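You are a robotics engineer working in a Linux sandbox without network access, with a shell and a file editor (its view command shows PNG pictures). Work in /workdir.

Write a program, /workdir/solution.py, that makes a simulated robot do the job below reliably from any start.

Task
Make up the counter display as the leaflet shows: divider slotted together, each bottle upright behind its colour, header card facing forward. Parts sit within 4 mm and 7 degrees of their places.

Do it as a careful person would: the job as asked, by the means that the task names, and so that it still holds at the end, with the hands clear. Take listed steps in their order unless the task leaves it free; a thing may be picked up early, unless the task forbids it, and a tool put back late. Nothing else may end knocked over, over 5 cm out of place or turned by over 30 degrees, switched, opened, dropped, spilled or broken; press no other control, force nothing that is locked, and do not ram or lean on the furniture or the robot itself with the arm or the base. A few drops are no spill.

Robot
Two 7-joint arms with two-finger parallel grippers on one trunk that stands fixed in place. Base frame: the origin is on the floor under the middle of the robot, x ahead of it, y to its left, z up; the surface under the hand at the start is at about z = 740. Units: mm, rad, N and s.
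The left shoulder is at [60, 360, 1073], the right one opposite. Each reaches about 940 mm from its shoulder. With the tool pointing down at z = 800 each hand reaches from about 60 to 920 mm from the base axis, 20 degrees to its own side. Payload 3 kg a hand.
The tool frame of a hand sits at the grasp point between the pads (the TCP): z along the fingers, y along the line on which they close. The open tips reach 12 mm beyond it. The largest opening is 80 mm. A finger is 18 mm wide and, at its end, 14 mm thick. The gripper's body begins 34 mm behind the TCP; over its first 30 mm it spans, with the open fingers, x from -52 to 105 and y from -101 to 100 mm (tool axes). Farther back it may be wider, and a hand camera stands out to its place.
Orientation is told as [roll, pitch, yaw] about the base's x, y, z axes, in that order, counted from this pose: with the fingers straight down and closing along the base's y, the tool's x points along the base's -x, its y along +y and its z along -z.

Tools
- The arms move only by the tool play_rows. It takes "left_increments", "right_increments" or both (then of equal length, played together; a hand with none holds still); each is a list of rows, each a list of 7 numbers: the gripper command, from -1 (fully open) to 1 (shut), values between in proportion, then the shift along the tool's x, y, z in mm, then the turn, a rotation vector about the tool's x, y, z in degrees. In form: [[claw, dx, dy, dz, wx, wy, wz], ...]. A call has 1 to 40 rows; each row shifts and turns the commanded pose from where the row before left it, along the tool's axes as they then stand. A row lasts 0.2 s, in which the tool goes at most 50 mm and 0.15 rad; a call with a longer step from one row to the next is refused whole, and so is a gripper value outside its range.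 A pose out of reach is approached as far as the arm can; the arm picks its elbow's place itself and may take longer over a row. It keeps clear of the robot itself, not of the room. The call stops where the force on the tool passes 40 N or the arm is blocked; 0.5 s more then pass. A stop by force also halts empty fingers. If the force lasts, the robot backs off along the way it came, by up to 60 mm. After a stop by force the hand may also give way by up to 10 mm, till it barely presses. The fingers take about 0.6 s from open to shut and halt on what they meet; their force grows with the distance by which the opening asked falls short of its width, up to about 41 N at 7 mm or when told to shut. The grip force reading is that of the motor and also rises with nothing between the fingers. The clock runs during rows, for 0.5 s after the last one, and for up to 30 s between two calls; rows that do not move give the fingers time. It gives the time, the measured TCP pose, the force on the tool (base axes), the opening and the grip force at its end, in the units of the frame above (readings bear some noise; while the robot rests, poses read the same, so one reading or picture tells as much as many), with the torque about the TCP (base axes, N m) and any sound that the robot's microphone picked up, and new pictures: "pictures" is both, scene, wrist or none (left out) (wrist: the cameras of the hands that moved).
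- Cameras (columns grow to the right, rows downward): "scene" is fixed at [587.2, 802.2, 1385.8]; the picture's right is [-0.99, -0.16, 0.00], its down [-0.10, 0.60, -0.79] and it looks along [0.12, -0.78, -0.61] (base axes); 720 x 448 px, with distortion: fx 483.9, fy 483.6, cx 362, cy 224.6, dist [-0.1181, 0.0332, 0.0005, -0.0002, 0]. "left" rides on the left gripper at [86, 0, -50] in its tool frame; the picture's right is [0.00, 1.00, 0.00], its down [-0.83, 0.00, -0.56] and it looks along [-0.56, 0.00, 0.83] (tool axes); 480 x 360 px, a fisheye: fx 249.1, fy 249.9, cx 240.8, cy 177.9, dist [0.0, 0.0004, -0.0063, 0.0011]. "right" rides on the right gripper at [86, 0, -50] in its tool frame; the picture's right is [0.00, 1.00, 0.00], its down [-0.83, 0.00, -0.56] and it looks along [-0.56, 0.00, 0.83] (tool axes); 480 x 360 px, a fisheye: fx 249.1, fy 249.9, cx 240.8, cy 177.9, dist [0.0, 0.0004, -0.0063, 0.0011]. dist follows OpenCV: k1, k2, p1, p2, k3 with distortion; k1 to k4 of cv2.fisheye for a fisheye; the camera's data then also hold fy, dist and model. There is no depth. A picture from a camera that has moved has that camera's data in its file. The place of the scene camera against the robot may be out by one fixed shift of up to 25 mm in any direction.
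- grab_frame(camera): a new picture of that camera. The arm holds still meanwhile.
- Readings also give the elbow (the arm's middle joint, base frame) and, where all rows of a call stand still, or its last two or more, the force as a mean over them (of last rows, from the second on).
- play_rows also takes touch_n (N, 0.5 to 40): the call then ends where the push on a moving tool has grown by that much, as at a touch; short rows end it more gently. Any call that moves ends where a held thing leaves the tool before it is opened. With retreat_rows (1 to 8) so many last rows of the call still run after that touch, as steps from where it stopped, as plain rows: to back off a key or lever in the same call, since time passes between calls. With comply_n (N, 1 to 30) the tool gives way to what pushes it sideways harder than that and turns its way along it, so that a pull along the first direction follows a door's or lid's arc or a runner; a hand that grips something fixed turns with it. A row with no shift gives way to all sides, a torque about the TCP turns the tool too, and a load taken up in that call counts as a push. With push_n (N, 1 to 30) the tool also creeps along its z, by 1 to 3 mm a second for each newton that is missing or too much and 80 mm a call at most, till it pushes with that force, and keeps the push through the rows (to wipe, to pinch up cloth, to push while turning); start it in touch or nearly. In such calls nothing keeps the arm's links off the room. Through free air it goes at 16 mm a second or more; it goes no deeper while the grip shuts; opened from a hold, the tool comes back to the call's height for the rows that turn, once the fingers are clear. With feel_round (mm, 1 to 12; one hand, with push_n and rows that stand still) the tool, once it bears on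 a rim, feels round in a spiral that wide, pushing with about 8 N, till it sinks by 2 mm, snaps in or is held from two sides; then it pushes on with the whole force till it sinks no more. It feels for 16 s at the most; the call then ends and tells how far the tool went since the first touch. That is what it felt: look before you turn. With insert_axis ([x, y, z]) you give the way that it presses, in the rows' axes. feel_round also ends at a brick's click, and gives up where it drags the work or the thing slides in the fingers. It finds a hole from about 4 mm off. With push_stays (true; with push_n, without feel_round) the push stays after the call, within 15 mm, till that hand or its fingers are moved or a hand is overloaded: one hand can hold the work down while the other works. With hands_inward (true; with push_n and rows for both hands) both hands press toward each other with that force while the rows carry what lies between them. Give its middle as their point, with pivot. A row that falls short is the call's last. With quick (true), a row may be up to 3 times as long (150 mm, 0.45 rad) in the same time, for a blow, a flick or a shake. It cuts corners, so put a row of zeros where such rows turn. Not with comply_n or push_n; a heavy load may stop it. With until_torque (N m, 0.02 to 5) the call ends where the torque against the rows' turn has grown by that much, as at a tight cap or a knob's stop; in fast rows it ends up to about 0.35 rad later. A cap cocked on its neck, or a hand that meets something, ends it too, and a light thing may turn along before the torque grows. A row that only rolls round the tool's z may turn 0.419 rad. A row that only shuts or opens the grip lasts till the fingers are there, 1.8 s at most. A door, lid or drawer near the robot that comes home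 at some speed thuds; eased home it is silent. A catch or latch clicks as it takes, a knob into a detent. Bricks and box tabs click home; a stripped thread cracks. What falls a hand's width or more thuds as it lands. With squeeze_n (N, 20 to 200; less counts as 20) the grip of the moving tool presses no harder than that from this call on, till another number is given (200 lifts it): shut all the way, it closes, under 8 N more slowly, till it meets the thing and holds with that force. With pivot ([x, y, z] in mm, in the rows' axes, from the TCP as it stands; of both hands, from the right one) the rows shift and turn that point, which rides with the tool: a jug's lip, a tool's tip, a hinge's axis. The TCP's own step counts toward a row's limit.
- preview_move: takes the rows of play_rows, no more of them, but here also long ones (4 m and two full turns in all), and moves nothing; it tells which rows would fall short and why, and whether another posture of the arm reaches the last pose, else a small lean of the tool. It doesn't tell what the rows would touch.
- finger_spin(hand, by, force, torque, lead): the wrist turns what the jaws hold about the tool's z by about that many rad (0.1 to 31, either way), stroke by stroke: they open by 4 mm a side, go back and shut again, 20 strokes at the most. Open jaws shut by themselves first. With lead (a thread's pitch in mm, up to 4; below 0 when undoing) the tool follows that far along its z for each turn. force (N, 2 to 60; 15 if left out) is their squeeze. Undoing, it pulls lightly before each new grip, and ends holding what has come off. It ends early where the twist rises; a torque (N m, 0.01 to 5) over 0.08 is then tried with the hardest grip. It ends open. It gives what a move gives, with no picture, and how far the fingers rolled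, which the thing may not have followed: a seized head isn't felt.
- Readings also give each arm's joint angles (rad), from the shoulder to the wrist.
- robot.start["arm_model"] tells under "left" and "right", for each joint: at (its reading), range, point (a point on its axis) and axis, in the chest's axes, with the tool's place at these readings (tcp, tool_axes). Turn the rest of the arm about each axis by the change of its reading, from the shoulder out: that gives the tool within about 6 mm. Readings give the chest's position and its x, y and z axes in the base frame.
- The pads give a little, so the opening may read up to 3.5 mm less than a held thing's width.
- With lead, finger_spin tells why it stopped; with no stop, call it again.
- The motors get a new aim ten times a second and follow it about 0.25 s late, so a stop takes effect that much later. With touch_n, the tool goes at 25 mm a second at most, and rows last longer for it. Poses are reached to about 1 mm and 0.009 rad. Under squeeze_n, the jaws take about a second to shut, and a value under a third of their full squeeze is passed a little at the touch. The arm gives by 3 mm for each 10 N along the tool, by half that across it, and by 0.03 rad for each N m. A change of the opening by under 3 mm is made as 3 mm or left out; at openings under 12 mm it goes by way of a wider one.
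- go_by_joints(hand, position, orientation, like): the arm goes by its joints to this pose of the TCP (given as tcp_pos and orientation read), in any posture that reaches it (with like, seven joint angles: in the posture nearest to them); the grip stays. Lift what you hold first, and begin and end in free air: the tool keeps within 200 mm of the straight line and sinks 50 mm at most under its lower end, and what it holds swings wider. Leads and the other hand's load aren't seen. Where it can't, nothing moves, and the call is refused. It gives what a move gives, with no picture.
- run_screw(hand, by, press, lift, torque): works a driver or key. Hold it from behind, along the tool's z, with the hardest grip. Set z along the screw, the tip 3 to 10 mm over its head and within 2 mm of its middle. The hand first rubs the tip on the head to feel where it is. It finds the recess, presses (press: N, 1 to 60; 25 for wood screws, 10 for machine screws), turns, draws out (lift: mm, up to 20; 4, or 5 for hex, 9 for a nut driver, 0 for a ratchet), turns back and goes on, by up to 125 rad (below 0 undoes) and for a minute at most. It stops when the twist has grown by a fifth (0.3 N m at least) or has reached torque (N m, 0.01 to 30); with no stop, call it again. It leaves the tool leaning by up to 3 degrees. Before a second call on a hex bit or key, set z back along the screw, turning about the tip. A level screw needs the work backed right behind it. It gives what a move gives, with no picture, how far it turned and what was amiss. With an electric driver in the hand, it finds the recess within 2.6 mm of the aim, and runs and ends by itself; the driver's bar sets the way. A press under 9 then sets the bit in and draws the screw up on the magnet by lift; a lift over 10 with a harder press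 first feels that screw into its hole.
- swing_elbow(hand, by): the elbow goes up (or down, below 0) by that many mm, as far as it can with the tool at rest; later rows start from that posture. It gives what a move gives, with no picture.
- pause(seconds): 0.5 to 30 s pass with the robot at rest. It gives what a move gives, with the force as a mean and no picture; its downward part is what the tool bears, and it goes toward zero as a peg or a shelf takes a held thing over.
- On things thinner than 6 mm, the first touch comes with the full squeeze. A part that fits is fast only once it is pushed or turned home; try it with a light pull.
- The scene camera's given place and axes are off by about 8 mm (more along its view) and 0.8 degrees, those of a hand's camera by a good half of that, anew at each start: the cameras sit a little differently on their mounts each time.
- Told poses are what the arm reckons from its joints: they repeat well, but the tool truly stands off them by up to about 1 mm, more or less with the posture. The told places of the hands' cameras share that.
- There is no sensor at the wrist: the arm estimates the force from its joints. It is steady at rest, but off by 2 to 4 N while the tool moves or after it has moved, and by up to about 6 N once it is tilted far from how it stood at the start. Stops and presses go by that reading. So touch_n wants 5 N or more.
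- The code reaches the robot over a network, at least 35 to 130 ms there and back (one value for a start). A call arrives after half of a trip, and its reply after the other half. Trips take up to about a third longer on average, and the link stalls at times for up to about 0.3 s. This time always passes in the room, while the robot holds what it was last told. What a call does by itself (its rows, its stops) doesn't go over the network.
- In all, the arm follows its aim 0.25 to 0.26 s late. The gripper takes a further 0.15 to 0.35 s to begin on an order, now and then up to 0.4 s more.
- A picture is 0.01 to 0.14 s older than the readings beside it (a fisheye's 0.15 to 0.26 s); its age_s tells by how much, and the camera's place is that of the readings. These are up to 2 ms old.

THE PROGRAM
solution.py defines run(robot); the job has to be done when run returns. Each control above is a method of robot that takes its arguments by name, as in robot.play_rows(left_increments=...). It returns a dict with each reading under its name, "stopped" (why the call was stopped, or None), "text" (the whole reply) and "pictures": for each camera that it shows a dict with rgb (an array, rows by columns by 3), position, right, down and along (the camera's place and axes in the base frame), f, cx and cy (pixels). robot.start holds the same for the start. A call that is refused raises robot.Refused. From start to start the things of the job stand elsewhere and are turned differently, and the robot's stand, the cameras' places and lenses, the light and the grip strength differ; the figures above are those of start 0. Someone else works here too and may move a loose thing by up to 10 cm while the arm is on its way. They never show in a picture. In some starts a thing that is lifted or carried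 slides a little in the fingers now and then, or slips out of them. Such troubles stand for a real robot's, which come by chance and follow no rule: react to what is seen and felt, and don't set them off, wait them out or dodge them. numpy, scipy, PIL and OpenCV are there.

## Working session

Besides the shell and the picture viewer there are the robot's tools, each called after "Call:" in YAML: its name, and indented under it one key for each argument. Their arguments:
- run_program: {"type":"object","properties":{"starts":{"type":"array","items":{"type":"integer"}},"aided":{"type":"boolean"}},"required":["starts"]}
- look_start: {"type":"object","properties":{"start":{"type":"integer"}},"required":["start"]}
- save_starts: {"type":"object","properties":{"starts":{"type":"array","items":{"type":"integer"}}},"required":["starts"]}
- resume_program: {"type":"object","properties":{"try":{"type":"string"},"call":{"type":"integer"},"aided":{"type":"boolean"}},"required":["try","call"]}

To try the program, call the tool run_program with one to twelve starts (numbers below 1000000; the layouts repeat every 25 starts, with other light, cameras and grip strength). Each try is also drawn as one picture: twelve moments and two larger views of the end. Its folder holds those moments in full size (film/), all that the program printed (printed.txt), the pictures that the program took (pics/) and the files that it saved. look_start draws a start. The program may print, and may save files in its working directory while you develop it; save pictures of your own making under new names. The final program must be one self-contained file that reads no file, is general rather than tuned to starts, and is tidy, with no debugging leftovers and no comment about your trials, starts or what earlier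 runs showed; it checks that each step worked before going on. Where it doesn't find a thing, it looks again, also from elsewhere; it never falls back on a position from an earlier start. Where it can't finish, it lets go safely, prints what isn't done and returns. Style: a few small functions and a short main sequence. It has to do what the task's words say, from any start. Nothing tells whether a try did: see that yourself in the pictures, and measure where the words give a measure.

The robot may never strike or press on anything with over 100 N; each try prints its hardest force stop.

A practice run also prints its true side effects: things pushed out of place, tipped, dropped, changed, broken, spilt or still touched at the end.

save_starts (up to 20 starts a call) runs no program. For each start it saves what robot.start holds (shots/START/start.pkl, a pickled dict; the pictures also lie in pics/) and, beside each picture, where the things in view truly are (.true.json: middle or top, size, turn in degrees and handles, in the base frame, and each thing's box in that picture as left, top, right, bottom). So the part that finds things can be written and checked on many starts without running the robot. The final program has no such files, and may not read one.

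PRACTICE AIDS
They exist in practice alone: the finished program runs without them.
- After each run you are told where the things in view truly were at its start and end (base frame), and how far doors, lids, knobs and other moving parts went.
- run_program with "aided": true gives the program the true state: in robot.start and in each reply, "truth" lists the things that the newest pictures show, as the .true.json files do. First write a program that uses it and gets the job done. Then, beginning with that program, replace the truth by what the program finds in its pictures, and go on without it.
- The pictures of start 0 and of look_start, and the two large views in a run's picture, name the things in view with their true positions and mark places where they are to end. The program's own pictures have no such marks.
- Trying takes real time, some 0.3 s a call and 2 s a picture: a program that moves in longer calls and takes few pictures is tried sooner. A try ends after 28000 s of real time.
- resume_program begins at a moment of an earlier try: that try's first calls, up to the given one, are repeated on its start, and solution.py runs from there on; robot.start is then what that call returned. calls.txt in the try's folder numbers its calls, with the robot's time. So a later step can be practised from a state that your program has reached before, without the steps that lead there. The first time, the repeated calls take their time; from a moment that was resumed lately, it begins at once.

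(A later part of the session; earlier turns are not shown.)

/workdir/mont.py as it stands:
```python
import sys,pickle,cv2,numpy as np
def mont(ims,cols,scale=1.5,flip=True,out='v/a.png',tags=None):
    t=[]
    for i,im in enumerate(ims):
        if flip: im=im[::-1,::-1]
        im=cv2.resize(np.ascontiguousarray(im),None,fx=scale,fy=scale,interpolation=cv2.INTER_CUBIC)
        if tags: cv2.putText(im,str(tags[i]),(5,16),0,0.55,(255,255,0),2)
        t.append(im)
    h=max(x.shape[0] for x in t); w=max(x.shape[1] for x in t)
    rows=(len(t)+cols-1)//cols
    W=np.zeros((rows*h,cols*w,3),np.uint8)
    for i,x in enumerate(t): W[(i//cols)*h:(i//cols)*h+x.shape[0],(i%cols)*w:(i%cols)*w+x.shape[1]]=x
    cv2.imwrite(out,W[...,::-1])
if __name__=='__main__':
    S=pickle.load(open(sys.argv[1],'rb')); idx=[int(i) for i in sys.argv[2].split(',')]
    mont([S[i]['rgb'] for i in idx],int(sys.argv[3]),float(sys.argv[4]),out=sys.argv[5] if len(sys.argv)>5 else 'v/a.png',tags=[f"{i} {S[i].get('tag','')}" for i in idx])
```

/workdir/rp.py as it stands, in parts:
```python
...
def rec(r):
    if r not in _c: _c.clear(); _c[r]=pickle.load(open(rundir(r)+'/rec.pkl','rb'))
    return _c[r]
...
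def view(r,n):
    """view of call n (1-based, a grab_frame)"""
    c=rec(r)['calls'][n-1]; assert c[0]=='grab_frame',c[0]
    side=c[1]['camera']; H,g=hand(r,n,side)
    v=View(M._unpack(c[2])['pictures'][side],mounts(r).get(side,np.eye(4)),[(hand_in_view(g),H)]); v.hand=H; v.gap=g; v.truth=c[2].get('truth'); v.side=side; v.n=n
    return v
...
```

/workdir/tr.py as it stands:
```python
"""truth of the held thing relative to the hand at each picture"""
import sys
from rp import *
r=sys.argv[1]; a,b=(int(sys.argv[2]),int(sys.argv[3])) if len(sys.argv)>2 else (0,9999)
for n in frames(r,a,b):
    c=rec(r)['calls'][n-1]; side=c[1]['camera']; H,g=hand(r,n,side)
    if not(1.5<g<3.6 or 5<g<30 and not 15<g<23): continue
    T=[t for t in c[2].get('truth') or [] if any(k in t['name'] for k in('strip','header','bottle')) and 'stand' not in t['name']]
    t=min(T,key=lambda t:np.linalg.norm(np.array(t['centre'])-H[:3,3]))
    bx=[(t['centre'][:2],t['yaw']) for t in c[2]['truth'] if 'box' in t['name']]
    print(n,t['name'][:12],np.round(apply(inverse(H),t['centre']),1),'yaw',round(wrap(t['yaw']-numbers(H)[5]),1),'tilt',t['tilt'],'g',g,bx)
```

Call:
run_program:
  starts: [8,10,11,12,14,15,17,18,19,20,21,23]
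  aided: true

```text
start 8: the program ran to its end; ended at 932 s after 589 calls; force stops 0; side effects: none; picture: runs/025_start8/film.png
truly, at the start (base frame, mm): counter box middle [522.0, 23.0, 771.0], turned 145.0 degrees; long divider strip middle [649.0, 275.0, 777.0], turned -74.0 degrees; short divider strip middle [490.0, 230.0, 777.0], turned -74.0 degrees; short divider strip middle [543.0, 245.0, 777.0], turned -74.0 degrees; short divider strip middle [596.0, 260.0, 777.0], turned -74.0 degrees; header card middle [700.0, 289.0, 833.0], turned -74.0 degrees; blue display bottle middle [414.0, -168.0, 797.0], turned -141.0 degrees; white display bottle middle [453.0, -287.0, 797.0], turned -95.0 degrees; pink display bottle middle [373.0, -352.0, 797.0], turned -74.0 degrees; orange display bottle middle [518.0, -128.0, 797.0], turned -109.0 degrees; blue display bottle middle [514.0, -358.0, 797.0], turned -157.0 degrees; white display bottle middle [683.0, -127.0, 797.0], turned -70.0 degrees; orange display bottle middle [724.0, -208.0, 797.0], turned 117.0 degrees; pink display bottle middle [628.0, -278.0, 797.0], turned -78.0 degrees; purple display bottle middle [525.0, -282.0, 797.0], turned -67.0 degrees; strip stand middle [596.0, 260.0, 752.0], turned -74.0 degrees
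truly, at the end (base frame, mm): counter box middle [519.0, 14.0, 771.0], turned 145.0 degrees; long divider strip middle [520.0, 17.0, 773.0], turned 145.0 degrees; short divider strip middle [520.0, 17.0, 773.0], turned -123.0 degrees; short divider strip middle [558.0, -9.0, 773.0], turned -123.0 degrees; short divider strip middle [483.0, 42.0, 773.0], turned -125.0 degrees; header card middle [493.0, -24.0, 829.0], turned 145.0 degrees; blue display bottle middle [452.0, 37.0, 801.0], turned 20.0 degrees; white display bottle middle [550.0, 22.0, 801.0], turned -135.0 degrees; pink display bottle middle [590.0, -4.0, 801.0], turned 115.0 degrees; orange display bottle middle [489.0, 11.0, 801.0], turned 51.0 degrees; blue display bottle middle [478.0, 74.0, 801.0], turned 34.0 degrees; white display bottle middle [527.0, -15.0, 801.0], turned 99.0 degrees; orange display bottle middle [515.0, 49.0, 801.0], turned -66.0 degrees; pink display bottle middle [563.0, -41.0, 801.0], turned -154.0 degrees; purple display bottle middle [525.0, -282.0, 797.0], turned -67.0 degrees; strip stand middle [603.0, 262.0, 752.0], turned -75.0 degrees
The display is made up.

start 10: the program ran to its end; ended at 952 s after 627 calls; force stops 0; side effects: none; picture: runs/025_start10/film.png
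truly, at the start (base frame, mm): counter box middle [651.0, 32.0, 771.0], turned -119.0 degrees; long divider strip middle [771.0, 247.0, 777.0], turned -112.0 degrees; short divider strip middle [618.0, 309.0, 777.0], turned -112.0 degrees; short divider strip middle [669.0, 288.0, 777.0], turned -112.0 degrees; short divider strip middle [720.0, 268.0, 777.0], turned -112.0 degrees; header card middle [821.0, 228.0, 833.0], turned -112.0 degrees; blue display bottle middle [678.0, -131.0, 797.0], turned -83.0 degrees; white display bottle middle [582.0, -272.0, 797.0], turned -104.0 degrees; pink display bottle middle [550.0, -392.0, 797.0], turned -108.0 degrees; orange display bottle middle [601.0, -204.0, 797.0], turned -75.0 degrees; blue display bottle middle [655.0, -401.0, 797.0], turned -72.0 degrees; white display bottle middle [877.0, -82.0, 797.0], turned -87.0 degrees; orange display bottle middle [837.0, -189.0, 797.0], turned -130.0 degrees; pink display bottle middle [743.0, -256.0, 797.0], turned -99.0 degrees; purple display bottle middle [675.0, -282.0, 797.0], turned -67.0 degrees; strip stand middle [720.0, 268.0, 752.0], turned -112.0 degrees
truly, at the end (base frame, mm): counter box middle [658.0, 25.0, 771.0], turned -119.0 degrees; long divider strip middle [656.0, 26.0, 773.0], turned -119.0 degrees; short divider strip middle [677.0, 66.0, 773.0], turned -28.0 degrees; header card middle [699.0, 2.0, 829.0], turned -119.0 degrees; blue display bottle middle [643.0, -44.0, 801.0], turned -177.0 degrees; white display bottle middle [646.0, 56.0, 801.0], turned 174.0 degrees; pink display bottle middle [670.0, 97.0, 801.0], turned -86.0 degrees; orange display bottle middle [664.0, -5.0, 801.0], turned -164.0 degrees; blue display bottle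 middle [605.0, -22.0, 801.0], turned -142.0 degrees; white display bottle middle [687.0, 35.0, 801.0], turned -177.0 degrees; orange display bottle middle [625.0, 18.0, 801.0], turned 115.0 degrees; pink display bottle middle [708.0, 76.0, 801.0], turned 179.0 degrees; purple display bottle middle [675.0, -282.0, 797.0], turned -67.0 degrees
The display is made up.

start 11: the program ran to its end; ended at 780 s after 553 calls; force stops 0; side effects: none; picture: runs/025_start11/film.png
truly, at the start (base frame, mm): counter box middle [629.0, 162.0, 771.0], turned -16.0 degrees; long divider strip middle [794.0, 375.0, 777.0], turned -62.0 degrees; short divider strip middle [649.0, 299.0, 777.0], turned -62.0 degrees; short divider strip middle [697.0, 324.0, 777.0], turned -62.0 degrees; short divider strip middle [746.0, 350.0, 777.0], turned -62.0 degrees; header card middle [842.0, 400.0, 833.0], turned -62.0 degrees; blue display bottle middle [559.0, -157.0, 797.0], turned -93.0 degrees; white display bottle middle [569.0, -248.0, 797.0], turned -81.0 degrees; pink display bottle middle [563.0, -334.0, 797.0], turned -102.0 degrees; orange display bottle middle [758.0, -68.0, 797.0], turned -98.0 degrees; blue display bottle middle [677.0, -344.0, 797.0], turned -64.0 degrees; white display bottle middle [673.0, -38.0, 797.0], turned -64.0 degrees; orange display bottle middle [798.0, -151.0, 797.0], turned -144.0 degrees; pink display bottle middle [858.0, -257.0, 797.0], turned -88.0 degrees; purple display bottle middle [675.0, -232.0, 797.0], turned -67.0 degrees; strip stand middle [746.0, 350.0, 752.0], turned -62.0 degrees
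truly, at the end (base frame, mm): counter box middle [622.0, 153.0, 771.0], turned -45.0 degrees; long divider strip middle [619.0, 150.0, 773.0], turned -45.0 degrees; short divider strip middle [619.0, 150.0, 773.0], turned 45.0 degrees; short divider strip middle [587.0, 182.0, 773.0], turned 44.0 degrees; short divider strip middle [651.0, 118.0, 773.0], turned 44.0 degrees; header card middle [655.0, 184.0, 829.0], turned -45.0 degrees; blue display bottle middle [684.0, 117.0, 801.0], turned -115.0 degrees; white display bottle middle [588.0, 150.0, 801.0], turned -94.0 degrees; pink display bottle middle [555.0, 182.0, 801.0], turned -105.0 degrees; orange display bottle middle [653.0, 150.0, 801.0], turned -122.0 degrees; blue display bottle middle [652.0, 86.0, 801.0], turned -66.0 degrees; white display bottle middle [621.0, 182.0, 801.0], turned -92.0 degrees; orange display bottle middle [620.0, 117.0, 801.0], turned -161.0 degrees; pink display bottle middle [589.0, 214.0, 801.0], turned -96.0 degrees
The display is made up.

start 12: the program ran to its end; ended at 504 s after 347 calls; force stops 0; side effects: none; picture: runs/025_start12/film.png
truly, at the start (base frame, mm): counter box middle [693.0, -20.0, 771.0], turned 176.0 degrees; long divider strip middle [709.0, 255.0, 777.0], turned -111.0 degrees; short divider strip middle [555.0, 313.0, 777.0], turned -111.0 degrees; short divider strip middle [606.0, 294.0, 777.0], turned -111.0 degrees; short divider strip middle [658.0, 274.0, 777.0], turned -111.0 degrees; header card middle [759.0, 236.0, 833.0], turned -111.0 degrees; blue display bottle middle [553.0, -132.0, 797.0], turned -97.0 degrees; white display bottle middle [464.0, -262.0, 797.0], turned -56.0 degrees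; pink display bottle middle [457.0, -451.0, 797.0], turned 125.0 degrees; orange display bottle middle [592.0, -233.0, 797.0], turned 110.0 degrees; blue display bottle middle [537.0, -440.0, 797.0], turned -104.0 degrees; white display bottle middle [763.0, -199.0, 797.0], turned -95.0 degrees; orange display bottle middle [776.0, -323.0, 797.0], turned -89.0 degrees; pink display bottle middle [666.0, -416.0, 797.0], turned -106.0 degrees; purple display bottle middle [575.0, -332.0, 797.0], turned -67.0 degrees; strip stand middle [658.0, 274.0, 752.0], turned -111.0 degrees
truly, at the end (base frame, mm): counter box middle [652.0, 12.0, 771.0], turned 176.0 degrees; long divider strip middle [653.0, 15.0, 773.0], turned 177.0 degrees; short divider strip middle [652.0, 15.0, 773.0], turned -93.0 degrees; short divider strip middle [698.0, 12.0, 773.0], turned -93.0 degrees; short divider strip middle [608.0, 18.0, 773.0], turned -95.0 degrees; header card middle [793.0, 315.0, 830.0], turned -111.0 degrees; blue display bottle middle [582.0, -3.0, 801.0], turned 100.0 degrees; white display bottle middle [464.0, -262.0, 797.0], turned -56.0 degrees; pink display bottle middle [457.0, -451.0, 797.0], turned 125.0 degrees; orange display bottle middle [592.0, -233.0, 797.0], turned 110.0 degrees; blue display bottle middle [537.0, -440.0, 797.0], turned -104.0 degrees; white display bottle middle [767.0, -64.0, 760.0], turned -60.0 degrees; orange display bottle middle [776.0, -323.0, 797.0], turned -89.0 degrees; pink display bottle middle [666.0, -416.0, 797.0], turned -106.0 degrees; purple display bottle middle [575.0, -332.0, 797.0], turned -67.0 degrees
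Stopped: the right arm is held up.
Not in the display: the header, 7 of the bottles.

start 14: the program ran to its end; ended at 796 s after 548 calls; force stops 0; side effects: none; picture: runs/025_start14/film.png
truly, at the start (base frame, mm): counter box middle [631.0, 3.0, 771.0], turned -16.0 degrees; long divider strip middle [796.0, 160.0, 777.0], turned -100.0 degrees; short divider strip middle [633.0, 189.0, 777.0], turned -100.0 degrees; short divider strip middle [687.0, 179.0, 777.0], turned -100.0 degrees; short divider strip middle [741.0, 169.0, 777.0], turned -100.0 degrees; header card middle [848.0, 150.0, 833.0], turned -100.0 degrees; blue display bottle middle [529.0, -192.0, 797.0], turned -137.0 degrees; white display bottle middle [607.0, -243.0, 797.0], turned -44.0 degrees; pink display bottle middle [604.0, -486.0, 797.0], turned -82.0 degrees; orange display bottle middle [766.0, -147.0, 797.0], turned -91.0 degrees; blue display bottle middle [566.0, -335.0, 797.0], turned 176.0 degrees; white display bottle middle [808.0, -244.0, 797.0], turned -95.0 degrees; orange display bottle middle [743.0, -292.0, 797.0], turned -97.0 degrees; pink display bottle middle [814.0, -422.0, 797.0], turned -83.0 degrees; purple display bottle middle [675.0, -332.0, 797.0], turned -67.0 degrees; strip stand middle [741.0, 169.0, 752.0], turned -100.0 degrees
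truly, at the end (base frame, mm): counter box middle [635.0, 12.0, 771.0], turned -16.0 degrees; long divider strip middle [634.0, 8.0, 773.0], turned -16.0 degrees; short divider strip middle [634.0, 8.0, 773.0], turned 73.0 degrees; short divider strip middle [591.0, 21.0, 773.0], turned 75.0 degrees; short divider strip middle [678.0, -4.0, 773.0], turned 75.0 degrees; header card middle [648.0, 55.0, 829.0], turned -16.0 degrees; blue display bottle middle [705.0, 12.0, 801.0], turned -128.0 degrees; white display bottle middle [620.0, 37.0, 801.0], turned -27.0 degrees; pink display bottle middle [562.0, 6.0, 801.0], turned -40.0 degrees; orange display bottle middle [662.0, 24.0, 801.0], turned -79.0 degrees; blue display bottle middle [693.0, -32.0, 801.0], turned -158.0 degrees; white display bottle middle [607.0, -6.0, 801.0], turned -75.0 degrees; orange display bottle middle [652.0, -19.0, 801.0], turned -74.0 degrees; pink display bottle middle [575.0, 49.0, 801.0], turned -50.0 degrees; purple display bottle middle [675.0, -332.0, 797.0], turned -67.0 degrees
The display is made up.

start 15: the program ran to its end; ended at 753 s after 533 calls; force stops 0; side effects: none; picture: runs/025_start15/film.png
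truly, at the start (base frame, mm): counter box middle [606.0, -11.0, 771.0], turned -138.0 degrees; long divider strip middle [769.0, 160.0, 777.0], turned -99.0 degrees; short divider strip middle [606.0, 186.0, 777.0], turned -99.0 degrees; short divider strip middle [660.0, 177.0, 777.0], turned -99.0 degrees; short divider strip middle [714.0, 169.0, 777.0], turned -99.0 degrees; header card middle [821.0, 152.0, 833.0], turned -99.0 degrees; blue display bottle middle [591.0, -266.0, 797.0], turned -118.0 degrees; white display bottle middle [600.0, -389.0, 797.0], turned -5.0 degrees; pink display bottle middle [522.0, -358.0, 797.0], turned -64.0 degrees; orange display bottle middle [771.0, -181.0, 797.0], turned -106.0 degrees; blue display bottle middle [590.0, -474.0, 797.0], turned -92.0 degrees; white display bottle middle [704.0, -173.0, 797.0], turned -104.0 degrees; orange display bottle middle [823.0, -336.0, 797.0], turned -122.0 degrees; pink display bottle middle [818.0, -484.0, 797.0], turned -44.0 degrees; strip stand middle [714.0, 169.0, 752.0], turned -99.0 degrees
truly, at the end (base frame, mm): counter box middle [611.0, -21.0, 771.0], turned -140.0 degrees; long divider strip middle [608.0, -18.0, 773.0], turned -139.0 degrees; short divider strip middle [609.0, -18.0, 773.0], turned -49.0 degrees; short divider strip middle [643.0, 11.0, 773.0], turned -49.0 degrees; short divider strip middle [574.0, -47.0, 773.0], turned -50.0 degrees; header card middle [640.0, -56.0, 829.0], turned -140.0 degrees; blue display bottle middle [571.0, -80.0, 801.0], turned -132.0 degrees; white display bottle middle [611.0, 13.0, 801.0], turned -6.0 degrees; pink display bottle middle [675.0, 8.0, 801.0], turned -69.0 degrees; orange display bottle middle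 [607.0, -50.0, 801.0], turned -124.0 degrees; blue display bottle middle [542.0, -45.0, 801.0], turned -85.0 degrees; white display bottle middle [642.0, -21.0, 801.0], turned -125.0 degrees; orange display bottle middle [578.0, -15.0, 801.0], turned -128.0 degrees; pink display bottle middle [646.0, 43.0, 801.0], turned -39.0 degrees; purple display bottle middle [675.0, -382.0, 797.0], turned -67.0 degrees
The display is made up.

start 17: the program ran to its end; ended at 462 s after 324 calls; force stops 0; side effects: none; picture: runs/025_start17/film.png
truly, at the start (base frame, mm): counter box middle [667.0, -54.0, 771.0], turned 157.0 degrees; long divider strip middle [762.0, 183.0, 777.0], turned -100.0 degrees; short divider strip middle [599.0, 210.0, 777.0], turned -100.0 degrees; short divider strip middle [653.0, 201.0, 777.0], turned -100.0 degrees; short divider strip middle [707.0, 192.0, 777.0], turned -100.0 degrees; header card middle [814.0, 174.0, 833.0], turned -100.0 degrees; blue display bottle middle [585.0, -187.0, 797.0], turned -123.0 degrees; white display bottle middle [585.0, -302.0, 797.0], turned -67.0 degrees; pink display bottle middle [646.0, -407.0, 797.0], turned 65.0 degrees; orange display bottle middle [702.0, -185.0, 797.0], turned -122.0 degrees; blue display bottle middle [652.0, -274.0, 797.0], turned -83.0 degrees; white display bottle middle [820.0, -113.0, 797.0], turned -62.0 degrees; orange display bottle middle [818.0, -197.0, 797.0], turned 94.0 degrees; pink display bottle middle [842.0, -325.0, 797.0], turned -24.0 degrees; purple display bottle middle [725.0, -282.0, 797.0], turned -67.0 degrees; strip stand middle [707.0, 192.0, 752.0], turned -100.0 degrees
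truly, at the end (base frame, mm): counter box middle [639.0, -33.0, 771.0], turned 141.0 degrees; long divider strip middle [632.0, -41.0, 745.0], turned 141.0 degrees; short divider strip middle [582.0, 213.0, 777.0], turned -99.0 degrees; short divider strip middle [637.0, 204.0, 777.0], turned -99.0 degrees; short divider strip middle [691.0, 195.0, 777.0], turned -99.0 degrees; header card middle [816.0, 261.0, 830.0], turned -99.0 degrees; blue display bottle middle [585.0, -187.0, 797.0], turned -123.0 degrees; white display bottle middle [585.0, -302.0, 797.0], turned -67.0 degrees; pink display bottle middle [646.0, -407.0, 797.0], turned 65.0 degrees; orange display bottle middle [702.0, -185.0, 797.0], turned -122.0 degrees; blue display bottle middle [652.0, -274.0, 797.0], turned -83.0 degrees; white display bottle middle [820.0, -113.0, 797.0], turned -62.0 degrees; orange display bottle middle [818.0, -197.0, 797.0], turned 94.0 degrees; pink display bottle middle [842.0, -325.0, 797.0], turned -24.0 degrees
Stopped: the long strip was dropped and does not lie where it can be picked up.
Not in the display: the short strip 1, the short strip 2, the short strip 3, the long strip, the header, 8 of the bottles.

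start 18: the program ran to its end; ended at 1090 s after 743 calls; force stops 0; side effects: none; picture: runs/025_start18/film.png
truly, at the start (base frame, mm): counter box middle [782.0, 11.0, 771.0], turned -24.0 degrees; long divider strip middle [836.0, 267.0, 777.0], turned -82.0 degrees; short divider strip middle [673.0, 246.0, 777.0], turned -82.0 degrees; short divider strip middle [727.0, 253.0, 777.0], turned -82.0 degrees; short divider strip middle [782.0, 260.0, 777.0], turned -82.0 degrees; header card middle [889.0, 274.0, 833.0], turned -82.0 degrees; blue display bottle middle [620.0, -146.0, 797.0], turned -117.0 degrees; white display bottle middle [598.0, -327.0, 797.0], turned 13.0 degrees; pink display bottle middle [759.0, -483.0, 797.0], turned -88.0 degrees; orange display bottle middle [809.0, -131.0, 797.0], turned -72.0 degrees; blue display bottle middle [609.0, -411.0, 797.0], turned 14.0 degrees; white display bottle middle [914.0, -121.0, 797.0], turned -114.0 degrees; orange display bottle middle [849.0, -275.0, 797.0], turned -96.0 degrees; pink display bottle middle [929.0, -372.0, 797.0], turned -42.0 degrees; purple display bottle middle [725.0, -332.0, 797.0], turned -67.0 degrees; strip stand middle [782.0, 260.0, 752.0], turned -82.0 degrees
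truly, at the end (base frame, mm): counter box middle [675.0, 16.0, 771.0], turned -26.0 degrees; long divider strip middle [674.0, 13.0, 773.0], turned 154.0 degrees; short divider strip middle [674.0, 13.0, 773.0], turned 64.0 degrees; short divider strip middle [633.0, 33.0, 773.0], turned 65.0 degrees; short divider strip middle [714.0, -6.0, 773.0], turned 64.0 degrees; header card middle [880.0, 362.0, 830.0], turned -83.0 degrees; blue display bottle middle [746.0, 3.0, 801.0], turned -118.0 degrees; white display bottle middle [664.0, 43.0, 801.0], turned 29.0 degrees; pink display bottle middle [759.0, -483.0, 797.0], turned -88.0 degrees; orange display bottle middle [704.0, 23.0, 801.0], turned -70.0 degrees; blue display bottle middle [609.0, -411.0, 797.0], turned 14.0 degrees; white display bottle middle [914.0, -121.0, 797.0], turned -114.0 degrees; orange display bottle middle [684.0, -18.0, 801.0], turned -82.0 degrees; pink display bottle middle [623.0, 62.0, 801.0], turned -22.0 degrees
Stopped: a white bottle is out of reach or leaves the hand no room.
Not in the display: the header, 3 of the bottles.

start 19: the program ran to its end; ended at 780 s after 539 calls; force stops 0; side effects: none; picture: runs/025_start19/film.png
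truly, at the start (base frame, mm): counter box middle [779.0, -81.0, 771.0], turned 48.0 degrees; long divider strip middle [750.0, 144.0, 777.0], turned -86.0 degrees; short divider strip middle [586.0, 131.0, 777.0], turned -86.0 degrees; short divider strip middle [640.0, 136.0, 777.0], turned -86.0 degrees; short divider strip middle [695.0, 140.0, 777.0], turned -86.0 degrees; header card middle [803.0, 148.0, 833.0], turned -86.0 degrees; blue display bottle middle [637.0, -163.0, 797.0], turned -118.0 degrees; white display bottle middle [552.0, -368.0, 797.0], turned -107.0 degrees; pink display bottle middle [558.0, -469.0, 797.0], turned -128.0 degrees; orange display bottle middle [632.0, -262.0, 797.0], turned -126.0 degrees; blue display bottle middle [669.0, -529.0, 797.0], turned -120.0 degrees; white display bottle middle [777.0, -243.0, 797.0], turned -104.0 degrees; orange display bottle middle [749.0, -315.0, 797.0], turned -114.0 degrees; pink display bottle middle [794.0, -429.0, 797.0], turned -55.0 degrees; strip stand middle [695.0, 140.0, 752.0], turned -86.0 degrees
truly, at the end (base frame, mm): counter box middle [663.0, -9.0, 771.0], turned 48.0 degrees; long divider strip middle [666.0, -11.0, 773.0], turned 48.0 degrees; short divider strip middle [666.0, -11.0, 773.0], turned 138.0 degrees; short divider strip middle [636.0, -44.0, 773.0], turned 139.0 degrees; short divider strip middle [696.0, 23.0, 773.0], turned 138.0 degrees; header card middle [630.0, 21.0, 829.0], turned 48.0 degrees; blue display bottle middle [694.0, 55.0, 801.0], turned -44.0 degrees; white display bottle middle [668.0, -42.0, 801.0], turned -13.0 degrees; pink display bottle middle [638.0, -76.0, 801.0], turned -22.0 degrees; orange display bottle middle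 [664.0, 21.0, 801.0], turned -43.0 degrees; blue display bottle middle [728.0, 24.0, 801.0], turned -12.0 degrees; white display bottle middle [634.0, -11.0, 801.0], turned -20.0 degrees; orange display bottle middle [697.0, -8.0, 801.0], turned -25.0 degrees; pink display bottle middle [604.0, -45.0, 801.0], turned 43.0 degrees; purple display bottle middle [675.0, -382.0, 797.0], turned -67.0 degrees
The display is made up.

start 20: the program ran to its end; ended at 287 s after 194 calls; force stops 0; side effects: none; picture: runs/025_start20/film.png
truly, at the start (base frame, mm): counter box middle [692.0, -89.0, 771.0], turned -105.0 degrees; long divider strip middle [724.0, 258.0, 777.0], turned -65.0 degrees; short divider strip middle [575.0, 188.0, 777.0], turned -65.0 degrees; short divider strip middle [625.0, 211.0, 777.0], turned -65.0 degrees; short divider strip middle [674.0, 235.0, 777.0], turned -65.0 degrees; header card middle [773.0, 280.0, 833.0], turned -65.0 degrees; blue display bottle middle [528.0, -254.0, 797.0], turned -104.0 degrees; white display bottle middle [561.0, -337.0, 797.0], turned 89.0 degrees; pink display bottle middle [489.0, -401.0, 797.0], turned -86.0 degrees; orange display bottle middle [621.0, -268.0, 797.0], turned -100.0 degrees; blue display bottle middle [620.0, -401.0, 797.0], turned -106.0 degrees; white display bottle middle [766.0, -250.0, 797.0], turned -69.0 degrees; orange display bottle middle [784.0, -315.0, 797.0], turned -81.0 degrees; pink display bottle middle [762.0, -446.0, 797.0], turned -93.0 degrees; strip stand middle [674.0, 235.0, 752.0], turned -65.0 degrees; purple display bottle middle [625.0, -332.0, 797.0], turned -67.0 degrees
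truly, at the end (base frame, mm): counter box middle [669.0, -72.0, 771.0], turned -110.0 degrees; long divider strip middle [667.0, -70.0, 773.0], turned -111.0 degrees; short divider strip middle [537.0, -118.0, 777.0], turned -28.0 degrees; short divider strip middle [563.0, -70.0, 777.0], turned -28.0 degrees; short divider strip middle [588.0, -21.0, 777.0], turned -29.0 degrees; header card middle [562.0, 118.0, 830.0], turned -28.0 degrees; blue display bottle middle [528.0, -254.0, 797.0], turned -104.0 degrees; white display bottle middle [561.0, -337.0, 797.0], turned 89.0 degrees; pink display bottle middle [489.0, -401.0, 797.0], turned -86.0 degrees; orange display bottle middle [621.0, -268.0, 797.0], turned -100.0 degrees; blue display bottle middle [620.0, -401.0, 797.0], turned -106.0 degrees; white display bottle middle [766.0, -250.0, 797.0], turned -69.0 degrees; orange display bottle middle [784.0, -315.0, 797.0], turned -81.0 degrees; pink display bottle middle [762.0, -446.0, 797.0], turned -93.0 degrees; purple display bottle middle [625.0, -332.0, 797.0], turned -67.0 degrees
Stopped: the stand is not in sight.
Not in the display: the short strip 1, the short strip 2, the short strip 3, the header, 8 of the bottles.

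start 21: the program ran to its end; ended at 899 s after 570 calls; force stops 1, the hardest at 40 N; side effects: none; picture: runs/025_start21/film.png
truly, at the start (base frame, mm): counter box middle [608.0, 54.0, 771.0], turned 175.0 degrees; long divider strip middle [769.0, 326.0, 777.0], turned -105.0 degrees; short divider strip middle [610.0, 368.0, 777.0], turned -105.0 degrees; short divider strip middle [663.0, 354.0, 777.0], turned -105.0 degrees; short divider strip middle [716.0, 340.0, 777.0], turned -105.0 degrees; header card middle [821.0, 312.0, 833.0], turned -105.0 degrees; blue display bottle middle [629.0, -108.0, 797.0], turned -100.0 degrees; white display bottle middle [493.0, -184.0, 797.0], turned -81.0 degrees; pink display bottle middle [550.0, -408.0, 797.0], turned -25.0 degrees; orange display bottle middle [727.0, -63.0, 797.0], turned 91.0 degrees; blue display bottle middle [650.0, -414.0, 797.0], turned -113.0 degrees; white display bottle middle [670.0, -183.0, 797.0], turned -56.0 degrees; orange display bottle middle [819.0, -257.0, 797.0], turned -130.0 degrees; pink display bottle middle [702.0, -327.0, 797.0], turned 105.0 degrees; purple display bottle middle [625.0, -282.0, 797.0], turned -67.0 degrees; strip stand middle [716.0, 340.0, 752.0], turned -105.0 degrees
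truly, at the end (base frame, mm): counter box middle [724.0, -119.0, 771.0], turned -123.0 degrees; long divider strip middle [721.0, -117.0, 773.0], turned -123.0 degrees; short divider strip middle [696.0, -155.0, 773.0], turned -33.0 degrees; header card middle [756.0, 333.0, 741.0], turned -100.0 degrees; blue display bottle middle [702.0, -186.0, 801.0], turned 157.0 degrees; white display bottle middle [714.0, -83.0, 801.0], turned -180.0 degrees; pink display bottle middle [738.0, -48.0, 801.0], turned -96.0 degrees; orange display bottle middle [728.0, -149.0, 801.0], turned -12.0 degrees; blue display bottle middle [665.0, -161.0, 801.0], turned 174.0 degrees; white display bottle middle [752.0, -110.0, 801.0], turned -151.0 degrees; orange display bottle middle [688.0, -124.0, 801.0], turned 144.0 degrees; pink display bottle middle [778.0, -72.0, 801.0], turned 24.0 degrees; purple display bottle middle [625.0, -282.0, 797.0], turned -67.0 degrees
Stopped: the box is not in sight.
Stopped: the left arm is held up.
Stopped: the stand is not in sight.
Stopped: something slipped out of the left hand.
Not in the display: the header.

start 23: the program ran to its end; ended at 814 s after 580 calls; force stops 0; side effects: none; picture: runs/025_start23/film.png
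truly, at the start (base frame, mm): counter box middle [671.0, 78.0, 771.0], turned -82.0 degrees; long divider strip middle [781.0, 248.0, 777.0], turned -89.0 degrees; short divider strip middle [616.0, 244.0, 777.0], turned -89.0 degrees; short divider strip middle [671.0, 245.0, 777.0], turned -89.0 degrees; short divider strip middle [726.0, 247.0, 777.0], turned -89.0 degrees; header card middle [834.0, 249.0, 833.0], turned -89.0 degrees; blue display bottle middle [623.0, -258.0, 797.0], turned -102.0 degrees; white display bottle middle [625.0, -332.0, 797.0], turned -75.0 degrees; pink display bottle middle [618.0, -442.0, 797.0], turned -68.0 degrees; orange display bottle middle [707.0, -125.0, 797.0], turned -120.0 degrees; blue display bottle middle [740.0, -411.0, 797.0], turned -82.0 degrees; white display bottle middle [840.0, -184.0, 797.0], turned 122.0 degrees; orange display bottle middle [825.0, -258.0, 797.0], turned 15.0 degrees; pink display bottle middle [867.0, -325.0, 797.0], turned -80.0 degrees; strip stand middle [726.0, 247.0, 752.0], turned -89.0 degrees
truly, at the end (base frame, mm): counter box middle [669.0, 67.0, 771.0], turned -66.0 degrees; long divider strip middle [665.0, 66.0, 773.0], turned -65.0 degrees; short divider strip middle [665.0, 66.0, 773.0], turned 24.0 degrees; short divider strip middle [647.0, 107.0, 773.0], turned 25.0 degrees; short divider strip middle [684.0, 24.0, 773.0], turned 23.0 degrees; header card middle [710.0, 85.0, 829.0], turned -66.0 degrees; blue display bottle middle [714.0, 14.0, 801.0], turned -133.0 degrees; white display bottle middle [636.0, 78.0, 801.0], turned -99.0 degrees; pink display bottle middle [615.0, 119.0, 801.0], turned -81.0 degrees; orange display bottle middle [696.0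, 55.0, 801.0], turned -160.0 degrees; blue display bottle middle [673.0, -5.0, 801.0], turned -99.0 degrees; white display bottle middle [678.0, 96.0, 801.0], turned 89.0 degrees; orange display bottle middle [655.0, 36.0, 801.0], turned -13.0 degrees; pink display bottle middle [658.0, 138.0, 801.0], turned -103.0 degrees
The display is made up.
```

```bash
cd /workdir; for r in runs/025*; do echo $r; grep -h -e SETBACK -e STOPPED -e MISSED -e ASTRAY -e Error -e SOUND $r/log.txt | cut -c1-110 | head -12; done
```

```text
runs/025_start10
453 SETBACK something slipped out of the right hand
runs/025_start11
runs/025_start12
102   l [809.3 354.4 898.6 -1.0 -3.3 -110.6] e [0.2 1.1 8.0 0.3 0.2 0.0] g 2.90 F (0.90 1.10 13.00) ASTRAY
104   l [811.7 355.9 941.5 -0.7 -3.1 -110.6] e [-0.7 -0.9 -7.7 -0.2 0.1 0.0] g 22.00 F (1.60 1.40 -0.60) ASTRA
314 SETBACK something slipped out of the right hand
343   r [732.0 -81.1 805.0 0.0 0.0 27.9] e [1.2 -0.1 6.8 0.8 -0.3 0.1] g 58.70 F (-1.80 -1.80 13.70) ASTRAY
344   r [732.0 -81.1 805.0 0.0 0.0 27.9] e [1.8 -0.1 5.7 0.8 -0.6 -0.0] g 58.70 F (-3.60 -3.80 22.90) ASTRAY
344 STOPPED the right arm is held up
345   r [733.6 -80.4 990.0 0.8 -0.6 27.9] e [0.0 5.3 -12.5 -1.4 0.9 -0.4] g 59.00 F (0.50 0.20 0.10) ASTRAY
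runs/025_start14
runs/025_start15
runs/025_start17
202 SETBACK the long strip isn't in its place
227 SETBACK the long strip was dropped and does not lie where it can be picked up
251 SETBACK the long strip was dropped and does not lie where it can be picked up
275 SETBACK the long strip was dropped and does not lie where it can be picked up
299 SETBACK the long strip was dropped and does not lie where it can be picked up
323 SETBACK the long strip was dropped and does not lie where it can be picked up
323 STOPPED the long strip was dropped and does not lie where it can be picked up
runs/025_start18
448 SETBACK a white bottle is not where it was
478 SETBACK a white bottle is not where it was
503 SETBACK a white bottle is not where it was
618 SETBACK a white bottle is not where it was
643 SETBACK a white bottle is not where it was
682   r [683.9 -17.6 832.5 0.0 0.0 19.4] e [-0.3 0.3 4.0 0.1 0.0 0.3] g 26.80 F (0.10 0.30 3.60) ASTRAY
684   r [683.5 -17.5 881.5 0.1 0.0 19.7] e [-0.8 0.3 -3.8 -0.1 -0.0 -0.1] g 39.70 F (-0.50 1.30 -1.20) ASTRAY
713 SETBACK a white bottle is not where it was
718 STOPPED a white bottle is out of reach or leaves the hand no room
runs/025_start19
157 SETBACK the box is not where it was
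runs/025_start20
135 SETBACK the box is not where it was
168 SETBACK the box is not where it was
193 STOPPED the stand is not in sight
runs/025_start21
156 SETBACK the box is not where it was
547 STOPPED the box is not in sight
549   l [650.6 256.9 908.4 -0.0 -0.0 -9.9] e [2.8 0.6 7.7 -0.0 -0.4 -0.1] g 2.00 F (4.00 1.20 15.20) ASTRAY
549 STOPPED the left arm is held up
550   l [666.0 354.9 945.0 0.0 0.0 -104.5] e [0.6 -2.1 -7.6 -0.2 0.1 0.3] g 2.00 F (1.50 0.30 -1.00) ASTRAY
569 STOPPED the stand is not in sight
570 STOPPED something slipped out of the left hand
runs/025_start23
runs/025_start8
344 SETBACK something slipped out of the right hand
451 SETBACK a bottle doesn't go in
477 SETBACK a white bottle is not where it was
```

```bash
cd /workdir && ./lg 025_start20 70 200 | cut -c1-140; echo; ./lg 025_start21 515 552 all | cut -c1-150
```

```text
72 confirm box [691.2 -90.3 -105.4] moved [0.4 -0.3 0.0] 0.97
83 confirm box [661.3 -59.1 -105.6] moved [-0.3 -0.4 -0.0] 0.98
88 confirm box [661.4 -58.9 -105.6] moved [-0.2 0.0 0.0] 0.98
88 labels [21.9 7.4 1.5 4.3 19.8 28.0 -13.3 -21.8]
88 (pink white orange blue)
93 confirm stand [674.4 235.0 -64.8] moved [-0.4 1.1 0.6] 0.83
93 find_card header [0.9 109.6 8.0 1.1 0.0 0.0] 0.86
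98 confirm stand [674.6 234.1 -64.9] moved [0.9 -0.2 -0.0] 0.94
108 search stand [673.4 235.4 -64.9] 0.96
113 confirm stand [673.8 234.8 -64.8] moved [0.7 0.2 0.2] 0.93
113 find_card long strip [0.6 54.9 8.0 -0.1 0.0 0.0] 0.91
119 confirm stand [674.2 234.2 -64.9] moved [0.7 0.1 -0.1] 0.85
128 from side [1.7 6.0 0.0 0.0 0.0 -0.7] 0.92 [-55.8 0.0 -47.2 0.0 -0.0 0.0] [-52.5 -0.0 -60.9 0.0 -8.8 0.0] 0.78
131 confirm box [671.3 -64.4 -110.6] moved [2.7 11.1 -5.0] 0.82
135 search box [671.8 -64.3 -110.7] 0.87
135 SETBACK the box is not where it was
140 from side [-2.0 2.4 0.0 0.0 0.0 0.3] 0.93 [-52.5 -0.0 -60.9 0.0 -8.8 0.0] [-49.8 0.0 -62.3 0.0 -8.7 -0.0] 0.86
143 confirm box [671.6 -64.4 -110.6] moved [0.2 -0.1 0.1] 0.82
143 card_in_hand [-52.5 -0.8 -60.9 -0.0 -8.8 0.0] 0.78
147 seated [3.8 0.7 3.3 0.1 0.0 0.0]
152 tilt 0.88 0.95
154 tilt -0.68 0.77
156 tilt 0.71 0.95
164 confirm box [668.4 -72.0 -110.6] moved [8.2 -0.3 -0.0] 0.82
168 search box [668.3 -71.8 -110.7] 0.91
168 SETBACK the box is not where it was
172 confirm box [668.6 -71.9 -110.6] moved [-0.1 0.3 0.0] 0.85
172 find_card long strip [-1.0 -2.5 4.0 0.0 0.0 -0.2] 0.83
177 confirm stand [677.9 244.2 -64.1] moved [-7.5 7.6 0.8] 0.03
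181 search stand [637.7 70.1 -81.5] 0.12
184 search stand [628.8 72.2 -90.3] 0.25
187 search stand [565.3 93.0 -111.9] 0.16
190 search stand [588.8 72.9 -117.6] 0.16
193 search stand [545.7 98.8 -108.3] 0.17
193 STOPPED the stand is not in sight
194 cpu 29.19

515   l [784.7 427.9 1029.8 -0.1 0.1 -59.3] e [-0.1 -0.0 -0.0 0.0 0.0 0.0] g 22.10 F (0.70 -0.30 0.60) 
516   l swing [805.3 454.3 990.0 -0.1 -3.3 -104.5] e [-0.4 -0.9 0.5 -0.1 -0.0 -0.2] 
517   l [805.3 454.3 932.5 -0.1 -3.3 -104.5] e [-0.1 0.7 -0.4 -0.0 0.0 -0.1] g 22.10 F (1.20 0.40 1.00) 
519 confirm stand [666.0 354.9 -104.5] moved [0.4 0.5 0.1] 0.96
520   l [805.6 454.0 932.4 -0.1 -3.3 -104.5] e [-0.1 0.2 -0.4 0.0 -0.0 0.5] g 22.10 F (1.00 -0.10 1.20) 
521   l [805.0 452.0 897.6 -0.1 -3.3 -104.5] e [-0.0 0.5 -0.6 -0.0 -0.0 0.3] g 22.10 F (0.90 0.00 0.30) 
522   l [805.1 452.0 897.4 -0.2 -3.3 -104.4] e [-0.0 0.3 -0.4 -0.0 -0.0 0.3] g 3.10 F (0.50 0.00 0.30) 
523   l [805.2 452.0 927.3 -0.2 -3.3 -104.3] e [0.3 0.2 0.4 -0.0 -0.0 0.2] g 3.10 F (1.40 0.30 1.20) 
524   l [600.3 48.7 1043.8 0.0 0.0 -0.0] e [0.8 -0.6 -0.7 -0.1 0.1 -0.1] g 1.70 F (-0.30 0.50 0.80) 
525   r swing [600.3 -221.3 1020.0 -0.0 -30.0 90.0] e [0.4 0.6 -0.5 -0.0 -0.0 0.2] 
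528   r swing [400.0 -500.0 1060.0 0.0 0.0 0.0] e [0.0 -0.1 -0.1 0.0 -0.1 0.0] 
528 from side [-2.0 -11.2 0.0 0.0 0.0 -7.4] 0.24 [39.9 0.0 -154.5 0.0 0.0 0.0] [23.1 0.0 -162.5 0.0 4.8 0.0] 0.50
529   l [631.0 -35.8 983.4 0.0 -0.0 173.6] e [-0.6 0.4 0.2 0.0 0.1 0.2] g 1.70 F (0.40 -0.30 -1.00) 
531 confirm box [602.5 29.6 168.1] moved [-4.3 18.7 -5.5] 0.26
532   l [631.2 -35.9 1035.0 0.0 0.0 173.6] e [0.3 0.6 0.1 0.0 0.1 -0.1] g 1.70 F (1.00 -0.80 0.70) 
533   l [600.3 48.7 1060.0 0.0 0.0 -30.0] e [0.1 0.7 -0.7 0.1 -0.3 -0.4] g 1.70 F (1.90 -0.70 1.50) 
535 search box [709.7 -92.9 138.7] 0.53
536   l [600.3 48.7 1060.0 0.0 0.0 20.0] e [0.3 0.2 -1.2 0.1 -0.2 -0.3] g 1.70 F (1.20 1.00 -0.80) 
538 search box [700.2 -94.7 137.9] 0.50
539   l [600.3 48.7 1060.0 0.0 0.0 -80.0] e [-0.5 1.0 -0.8 0.1 0.0 0.4] g 1.70 F (1.00 1.10 -0.30) 
541 search box [698.0 -84.1 128.1] 0.57
542   l [600.3 48.7 1060.0 0.0 0.0 70.0] e [0.5 -0.6 -1.2 0.0 0.0 -0.3] g 1.70 F (1.90 0.30 0.50) 
544 search box [694.6 -122.0 144.8] 0.57
545   l [600.3 48.7 1060.0 0.0 0.0 -130.0] e [-1.3 0.4 -1.3 -0.1 0.0 0.3] g 1.70 F (1.70 0.30 -0.30) 
547 search box [694.0 -130.0 151.5] 0.38
547 STOPPED the box is not in sight
547 set down [650.6 256.9 894.4 -0.0 -0.0 -9.9]
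548   l [650.6 256.9 908.4 -0.0 -0.0 -9.9] e [2.6 -0.4 7.8 -0.2 -0.1 -0.5] g 2.00 F (1.50 1.10 3.20) stopped in row 23 (left hand): the force on the t
549   l [650.6 256.9 908.4 -0.0 -0.0 -9.9] e [2.8 0.6 7.7 -0.0 -0.4 -0.1] g 2.00 F (4.00 1.20 15.20) ASTRAY
549 STOPPED the left arm is held up
550   l [666.0 354.9 945.0 0.0 0.0 -104.5] e [0.6 -2.1 -7.6 -0.2 0.1 0.3] g 2.00 F (1.50 0.30 -1.00) ASTRAY
551   l [666.0 354.9 945.0 0.0 0.0 -104.5] e [-0.3 -0.0 -0.5 -0.2 0.1 -0.2] g 2.00 F (0.80 0.40 -0.40) 
```

```bash
cd /workdir && ./lg 025_start17 135 203 | cut -c1-140; python tr.py 025_start17 135 203 | cut -c1-110; ./lg 025_start17 150 180 all | grep '   l' | cut -c1-120
```

```text
140 confirm stand [690.6 196.6 -99.6] moved [0.2 0.1 -0.1] 0.88
149 from side [0.7 8.1 0.0 0.0 0.0 0.5] 0.93 [-55.8 0.0 -46.5 0.0 0.1 0.0] [-51.0 -0.0 -45.3 -0.0 0.5 0.0] 0.74
152 confirm box [639.3 -31.9 141.5] moved [0.1 1.3 0.1] 0.96
152 card_in_hand [-51.0 -0.5 -45.3 -0.0 0.5 -0.7] 0.73
156 seated [3.6 -0.4 1.2 0.0 -0.0 0.3]
161 tilt -1.69 0.44
167 tilt -0.28 0.64
169 tilt -1.86 0.58
175 tilt -0.24 0.69
177 tilt -1.94 0.60
183 tilt -1.82 0.55
192 confirm box [640.8 -32.3 141.4] moved [-1.4 -0.6 -0.2] 0.95
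192 find_card long strip [-0.2 -2.7 4.0 0.0 0.0 -2.0] 0.22
197 confirm box [640.7 -31.9 141.4] moved [0.3 -0.2 0.0] 0.97
197 find_card long strip [1.2 0.2 4.0 0.0 0.0 -1.7] 0.23
202 confirm box [640.6 -32.3 141.4] moved [-0.2 0.4 0.0] 0.96
202 find_card long strip [0.7 -4.6 4.0 0.0 0.0 1.2] 0.14
202 SETBACK the long strip isn't in its place
152 long divider [-54.9   0.9 -17.6] yaw -0.4 tilt 0 g 3.0 [([638.0, -33.0], 141.0)]
154 long divider [-56.    0.8 -17.8] yaw 0.0 tilt 4 g 3.0 [([638.0, -33.0], 141.0)]
161 long divider [-55.1   0.  -17.6] yaw -0.2 tilt 0 g 7.9 [([639.0, -33.0], 141.0)]
167 long divider [-55.7   0.8 -17.5] yaw -0.2 tilt 0 g 7.9 [([639.0, -33.0], 141.0)]
169 long divider [-55.7   0.8 -17.5] yaw -0.2 tilt 0 g 7.9 [([639.0, -33.0], 141.0)]
175 long divider [-55.7   0.8 -17.5] yaw -0.2 tilt 0 g 7.9 [([639.0, -33.0], 141.0)]
177 long divider [-55.7   0.8 -17.5] yaw -0.2 tilt 0 g 7.9 [([639.0, -33.0], 141.0)]
183 long divider [-55.1   0.  -17.5] yaw -0.2 tilt 0 g 7.9 [([639.0, -33.0], 141.0)]
150   l [645.8 -31.0 869.7 0.0 -0.5 141.4] e [-0.4 0.4 -0.3 0.1 0.1 0.5] g 3.00 F (-1.10 -0.80 2.00) 
153   l [602.5 0.4 861.3 0.1 3.5 142.2] e [0.2 -0.4 -0.0 0.2 0.1 -0.3] g 3.00 F (0.50 -0.60 1.80) 
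155   l [598.0 4.0 792.7 -0.0 -0.5 142.2] e [-0.0 -0.1 1.1 0.0 -0.1 0.3] g 3.00 F (-2.10 -1.40 1.00) 
156   l [598.0 4.0 783.7 -0.0 -0.5 142.2] e [-0.4 -0.2 7.2 0.0 -0.0 0.3] g 3.00 F (-1.30 0.00 0.70) TOUCH 6
157   l [598.5 3.8 790.9 -0.0 -0.5 142.5] e [-0.1 -0.1 0.0 0.0 0.0 -0.0] g 4.00 F (-1.30 0.10 0.50) 
159   l [598.5 3.8 790.9 -0.0 -0.5 142.5] e [-0.1 0.0 0.1 -0.0 -0.0 -0.3] g 7.90 F (-1.10 0.10 0.90) 
162   l [598.5 3.8 790.9 0.0 -0.5 142.4] e [-0.1 0.0 0.1 -0.0 -0.0 -0.2] g 3.00 F (-1.00 0.10 0.90) 
163   l [598.6 3.8 790.9 0.0 -0.5 142.4] e [-0.1 0.0 0.1 -0.0 -0.0 -0.2] g 4.00 F (-1.10 0.10 0.90) 
165   l [598.6 3.7 791.0 0.0 -0.5 142.3] e [-0.1 0.0 0.0 -0.0 0.0 -0.1] g 7.90 F (-1.10 0.10 0.90) 
170   l [598.6 3.7 791.0 0.0 -0.5 142.3] e [-0.0 0.0 0.0 -0.0 0.0 -0.1] g 3.00 F (-1.10 0.10 0.90) 
171   l [598.6 3.7 791.0 0.0 -0.5 142.3] e [-0.0 0.0 0.0 -0.0 0.0 -0.1] g 4.00 F (-1.10 0.10 0.90) 
173   l [598.6 3.7 791.0 0.0 -0.5 142.3] e [-0.0 0.0 0.0 -0.0 0.0 -0.1] g 7.90 F (-1.10 0.10 0.90) 
178   l [598.6 3.7 791.0 0.0 -0.5 142.2] e [-0.0 0.0 0.0 -0.0 0.0 -0.0] g 3.00 F (-1.10 0.10 0.90) 
179   l [598.6 3.7 791.0 0.0 -0.5 142.2] e [-0.0 0.0 0.0 -0.0 0.0 -0.0] g 4.00 F (-1.10 0.20 0.90) 
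```

```bash
cd /workdir && grep -h tilt runs/025*/log.txt | awk '{printf "%s/%s ", $3,$4}'; echo; python - <<'E'
from rp import *
r='025_start17'
vs=[view(r,n) for n in (154,161,167,169,175,177,183)]
mont([v.rgb.astype(np.uint8)[0:360,190:290] for v in vs],7,2.6,True,'v/a.png',[v.n for v in vs])
for n in (161,167,169,175,177,183): print(n,[t for t in rec(r)['calls'][n-1][2]['truth'] if 'long' in t['name']][0])
E
```

```text
0.89/0.67 0.90/0.67 0.90/0.67 0.52/0.40 0.55/0.32 0.52/0.39 0.09/0.73 0.09/0.74 0.10/0.73 -0.51/0.80 -0.53/0.78 -0.52/0.79 -0.32/0.68 -0.32/0.69 -0.35/0.72 -1.69/0.44 -0.28/0.64 -1.86/0.58 -0.24/0.69 -1.94/0.60 -1.82/0.55 -0.28/0.69 -0.29/0.67 -0.29/0.68 0.13/0.91 0.12/0.90 0.13/0.90 0.88/0.95 -0.68/0.77 0.71/0.95 0.02/0.79 0.01/0.80 0.02/0.80 0.19/0.64 0.20/0.65 0.20/0.66 1.74/0.55 -0.43/0.50 -0.45/0.49 -0.43/0.49 
161 {'name': 'long divider strip', 'centre': [642.0, -30.0, 773.0], 'size': [177.0, 3.0, 58.0], 'yaw': 142.0, 'tilt': 0, 'foot_top_z': [744.0, 802.0]}
167 {'name': 'long divider strip', 'centre': [642.0, -31.0, 773.0], 'size': [177.0, 3.0, 58.0], 'yaw': 142.0, 'tilt': 0, 'foot_top_z': [744.0, 802.0]}
169 {'name': 'long divider strip', 'centre': [642.0, -31.0, 773.0], 'size': [177.0, 3.0, 58.0], 'yaw': 142.0, 'tilt': 0, 'foot_top_z': [744.0, 802.0]}
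175 {'name': 'long divider strip', 'centre': [642.0, -31.0, 773.0], 'size': [177.0, 3.0, 58.0], 'yaw': 142.0, 'tilt': 0, 'foot_top_z': [744.0, 802.0]}
177 {'name': 'long divider strip', 'centre': [642.0, -31.0, 773.0], 'size': [177.0, 3.0, 58.0], 'yaw': 142.0, 'tilt': 0, 'foot_top_z': [744.0, 802.0]}
183 {'name': 'long divider strip', 'centre': [642.0, -30.0, 773.0], 'size': [177.0, 3.0, 58.0], 'yaw': 142.0, 'tilt': 0, 'foot_top_z': [744.0, 802.0]}
```

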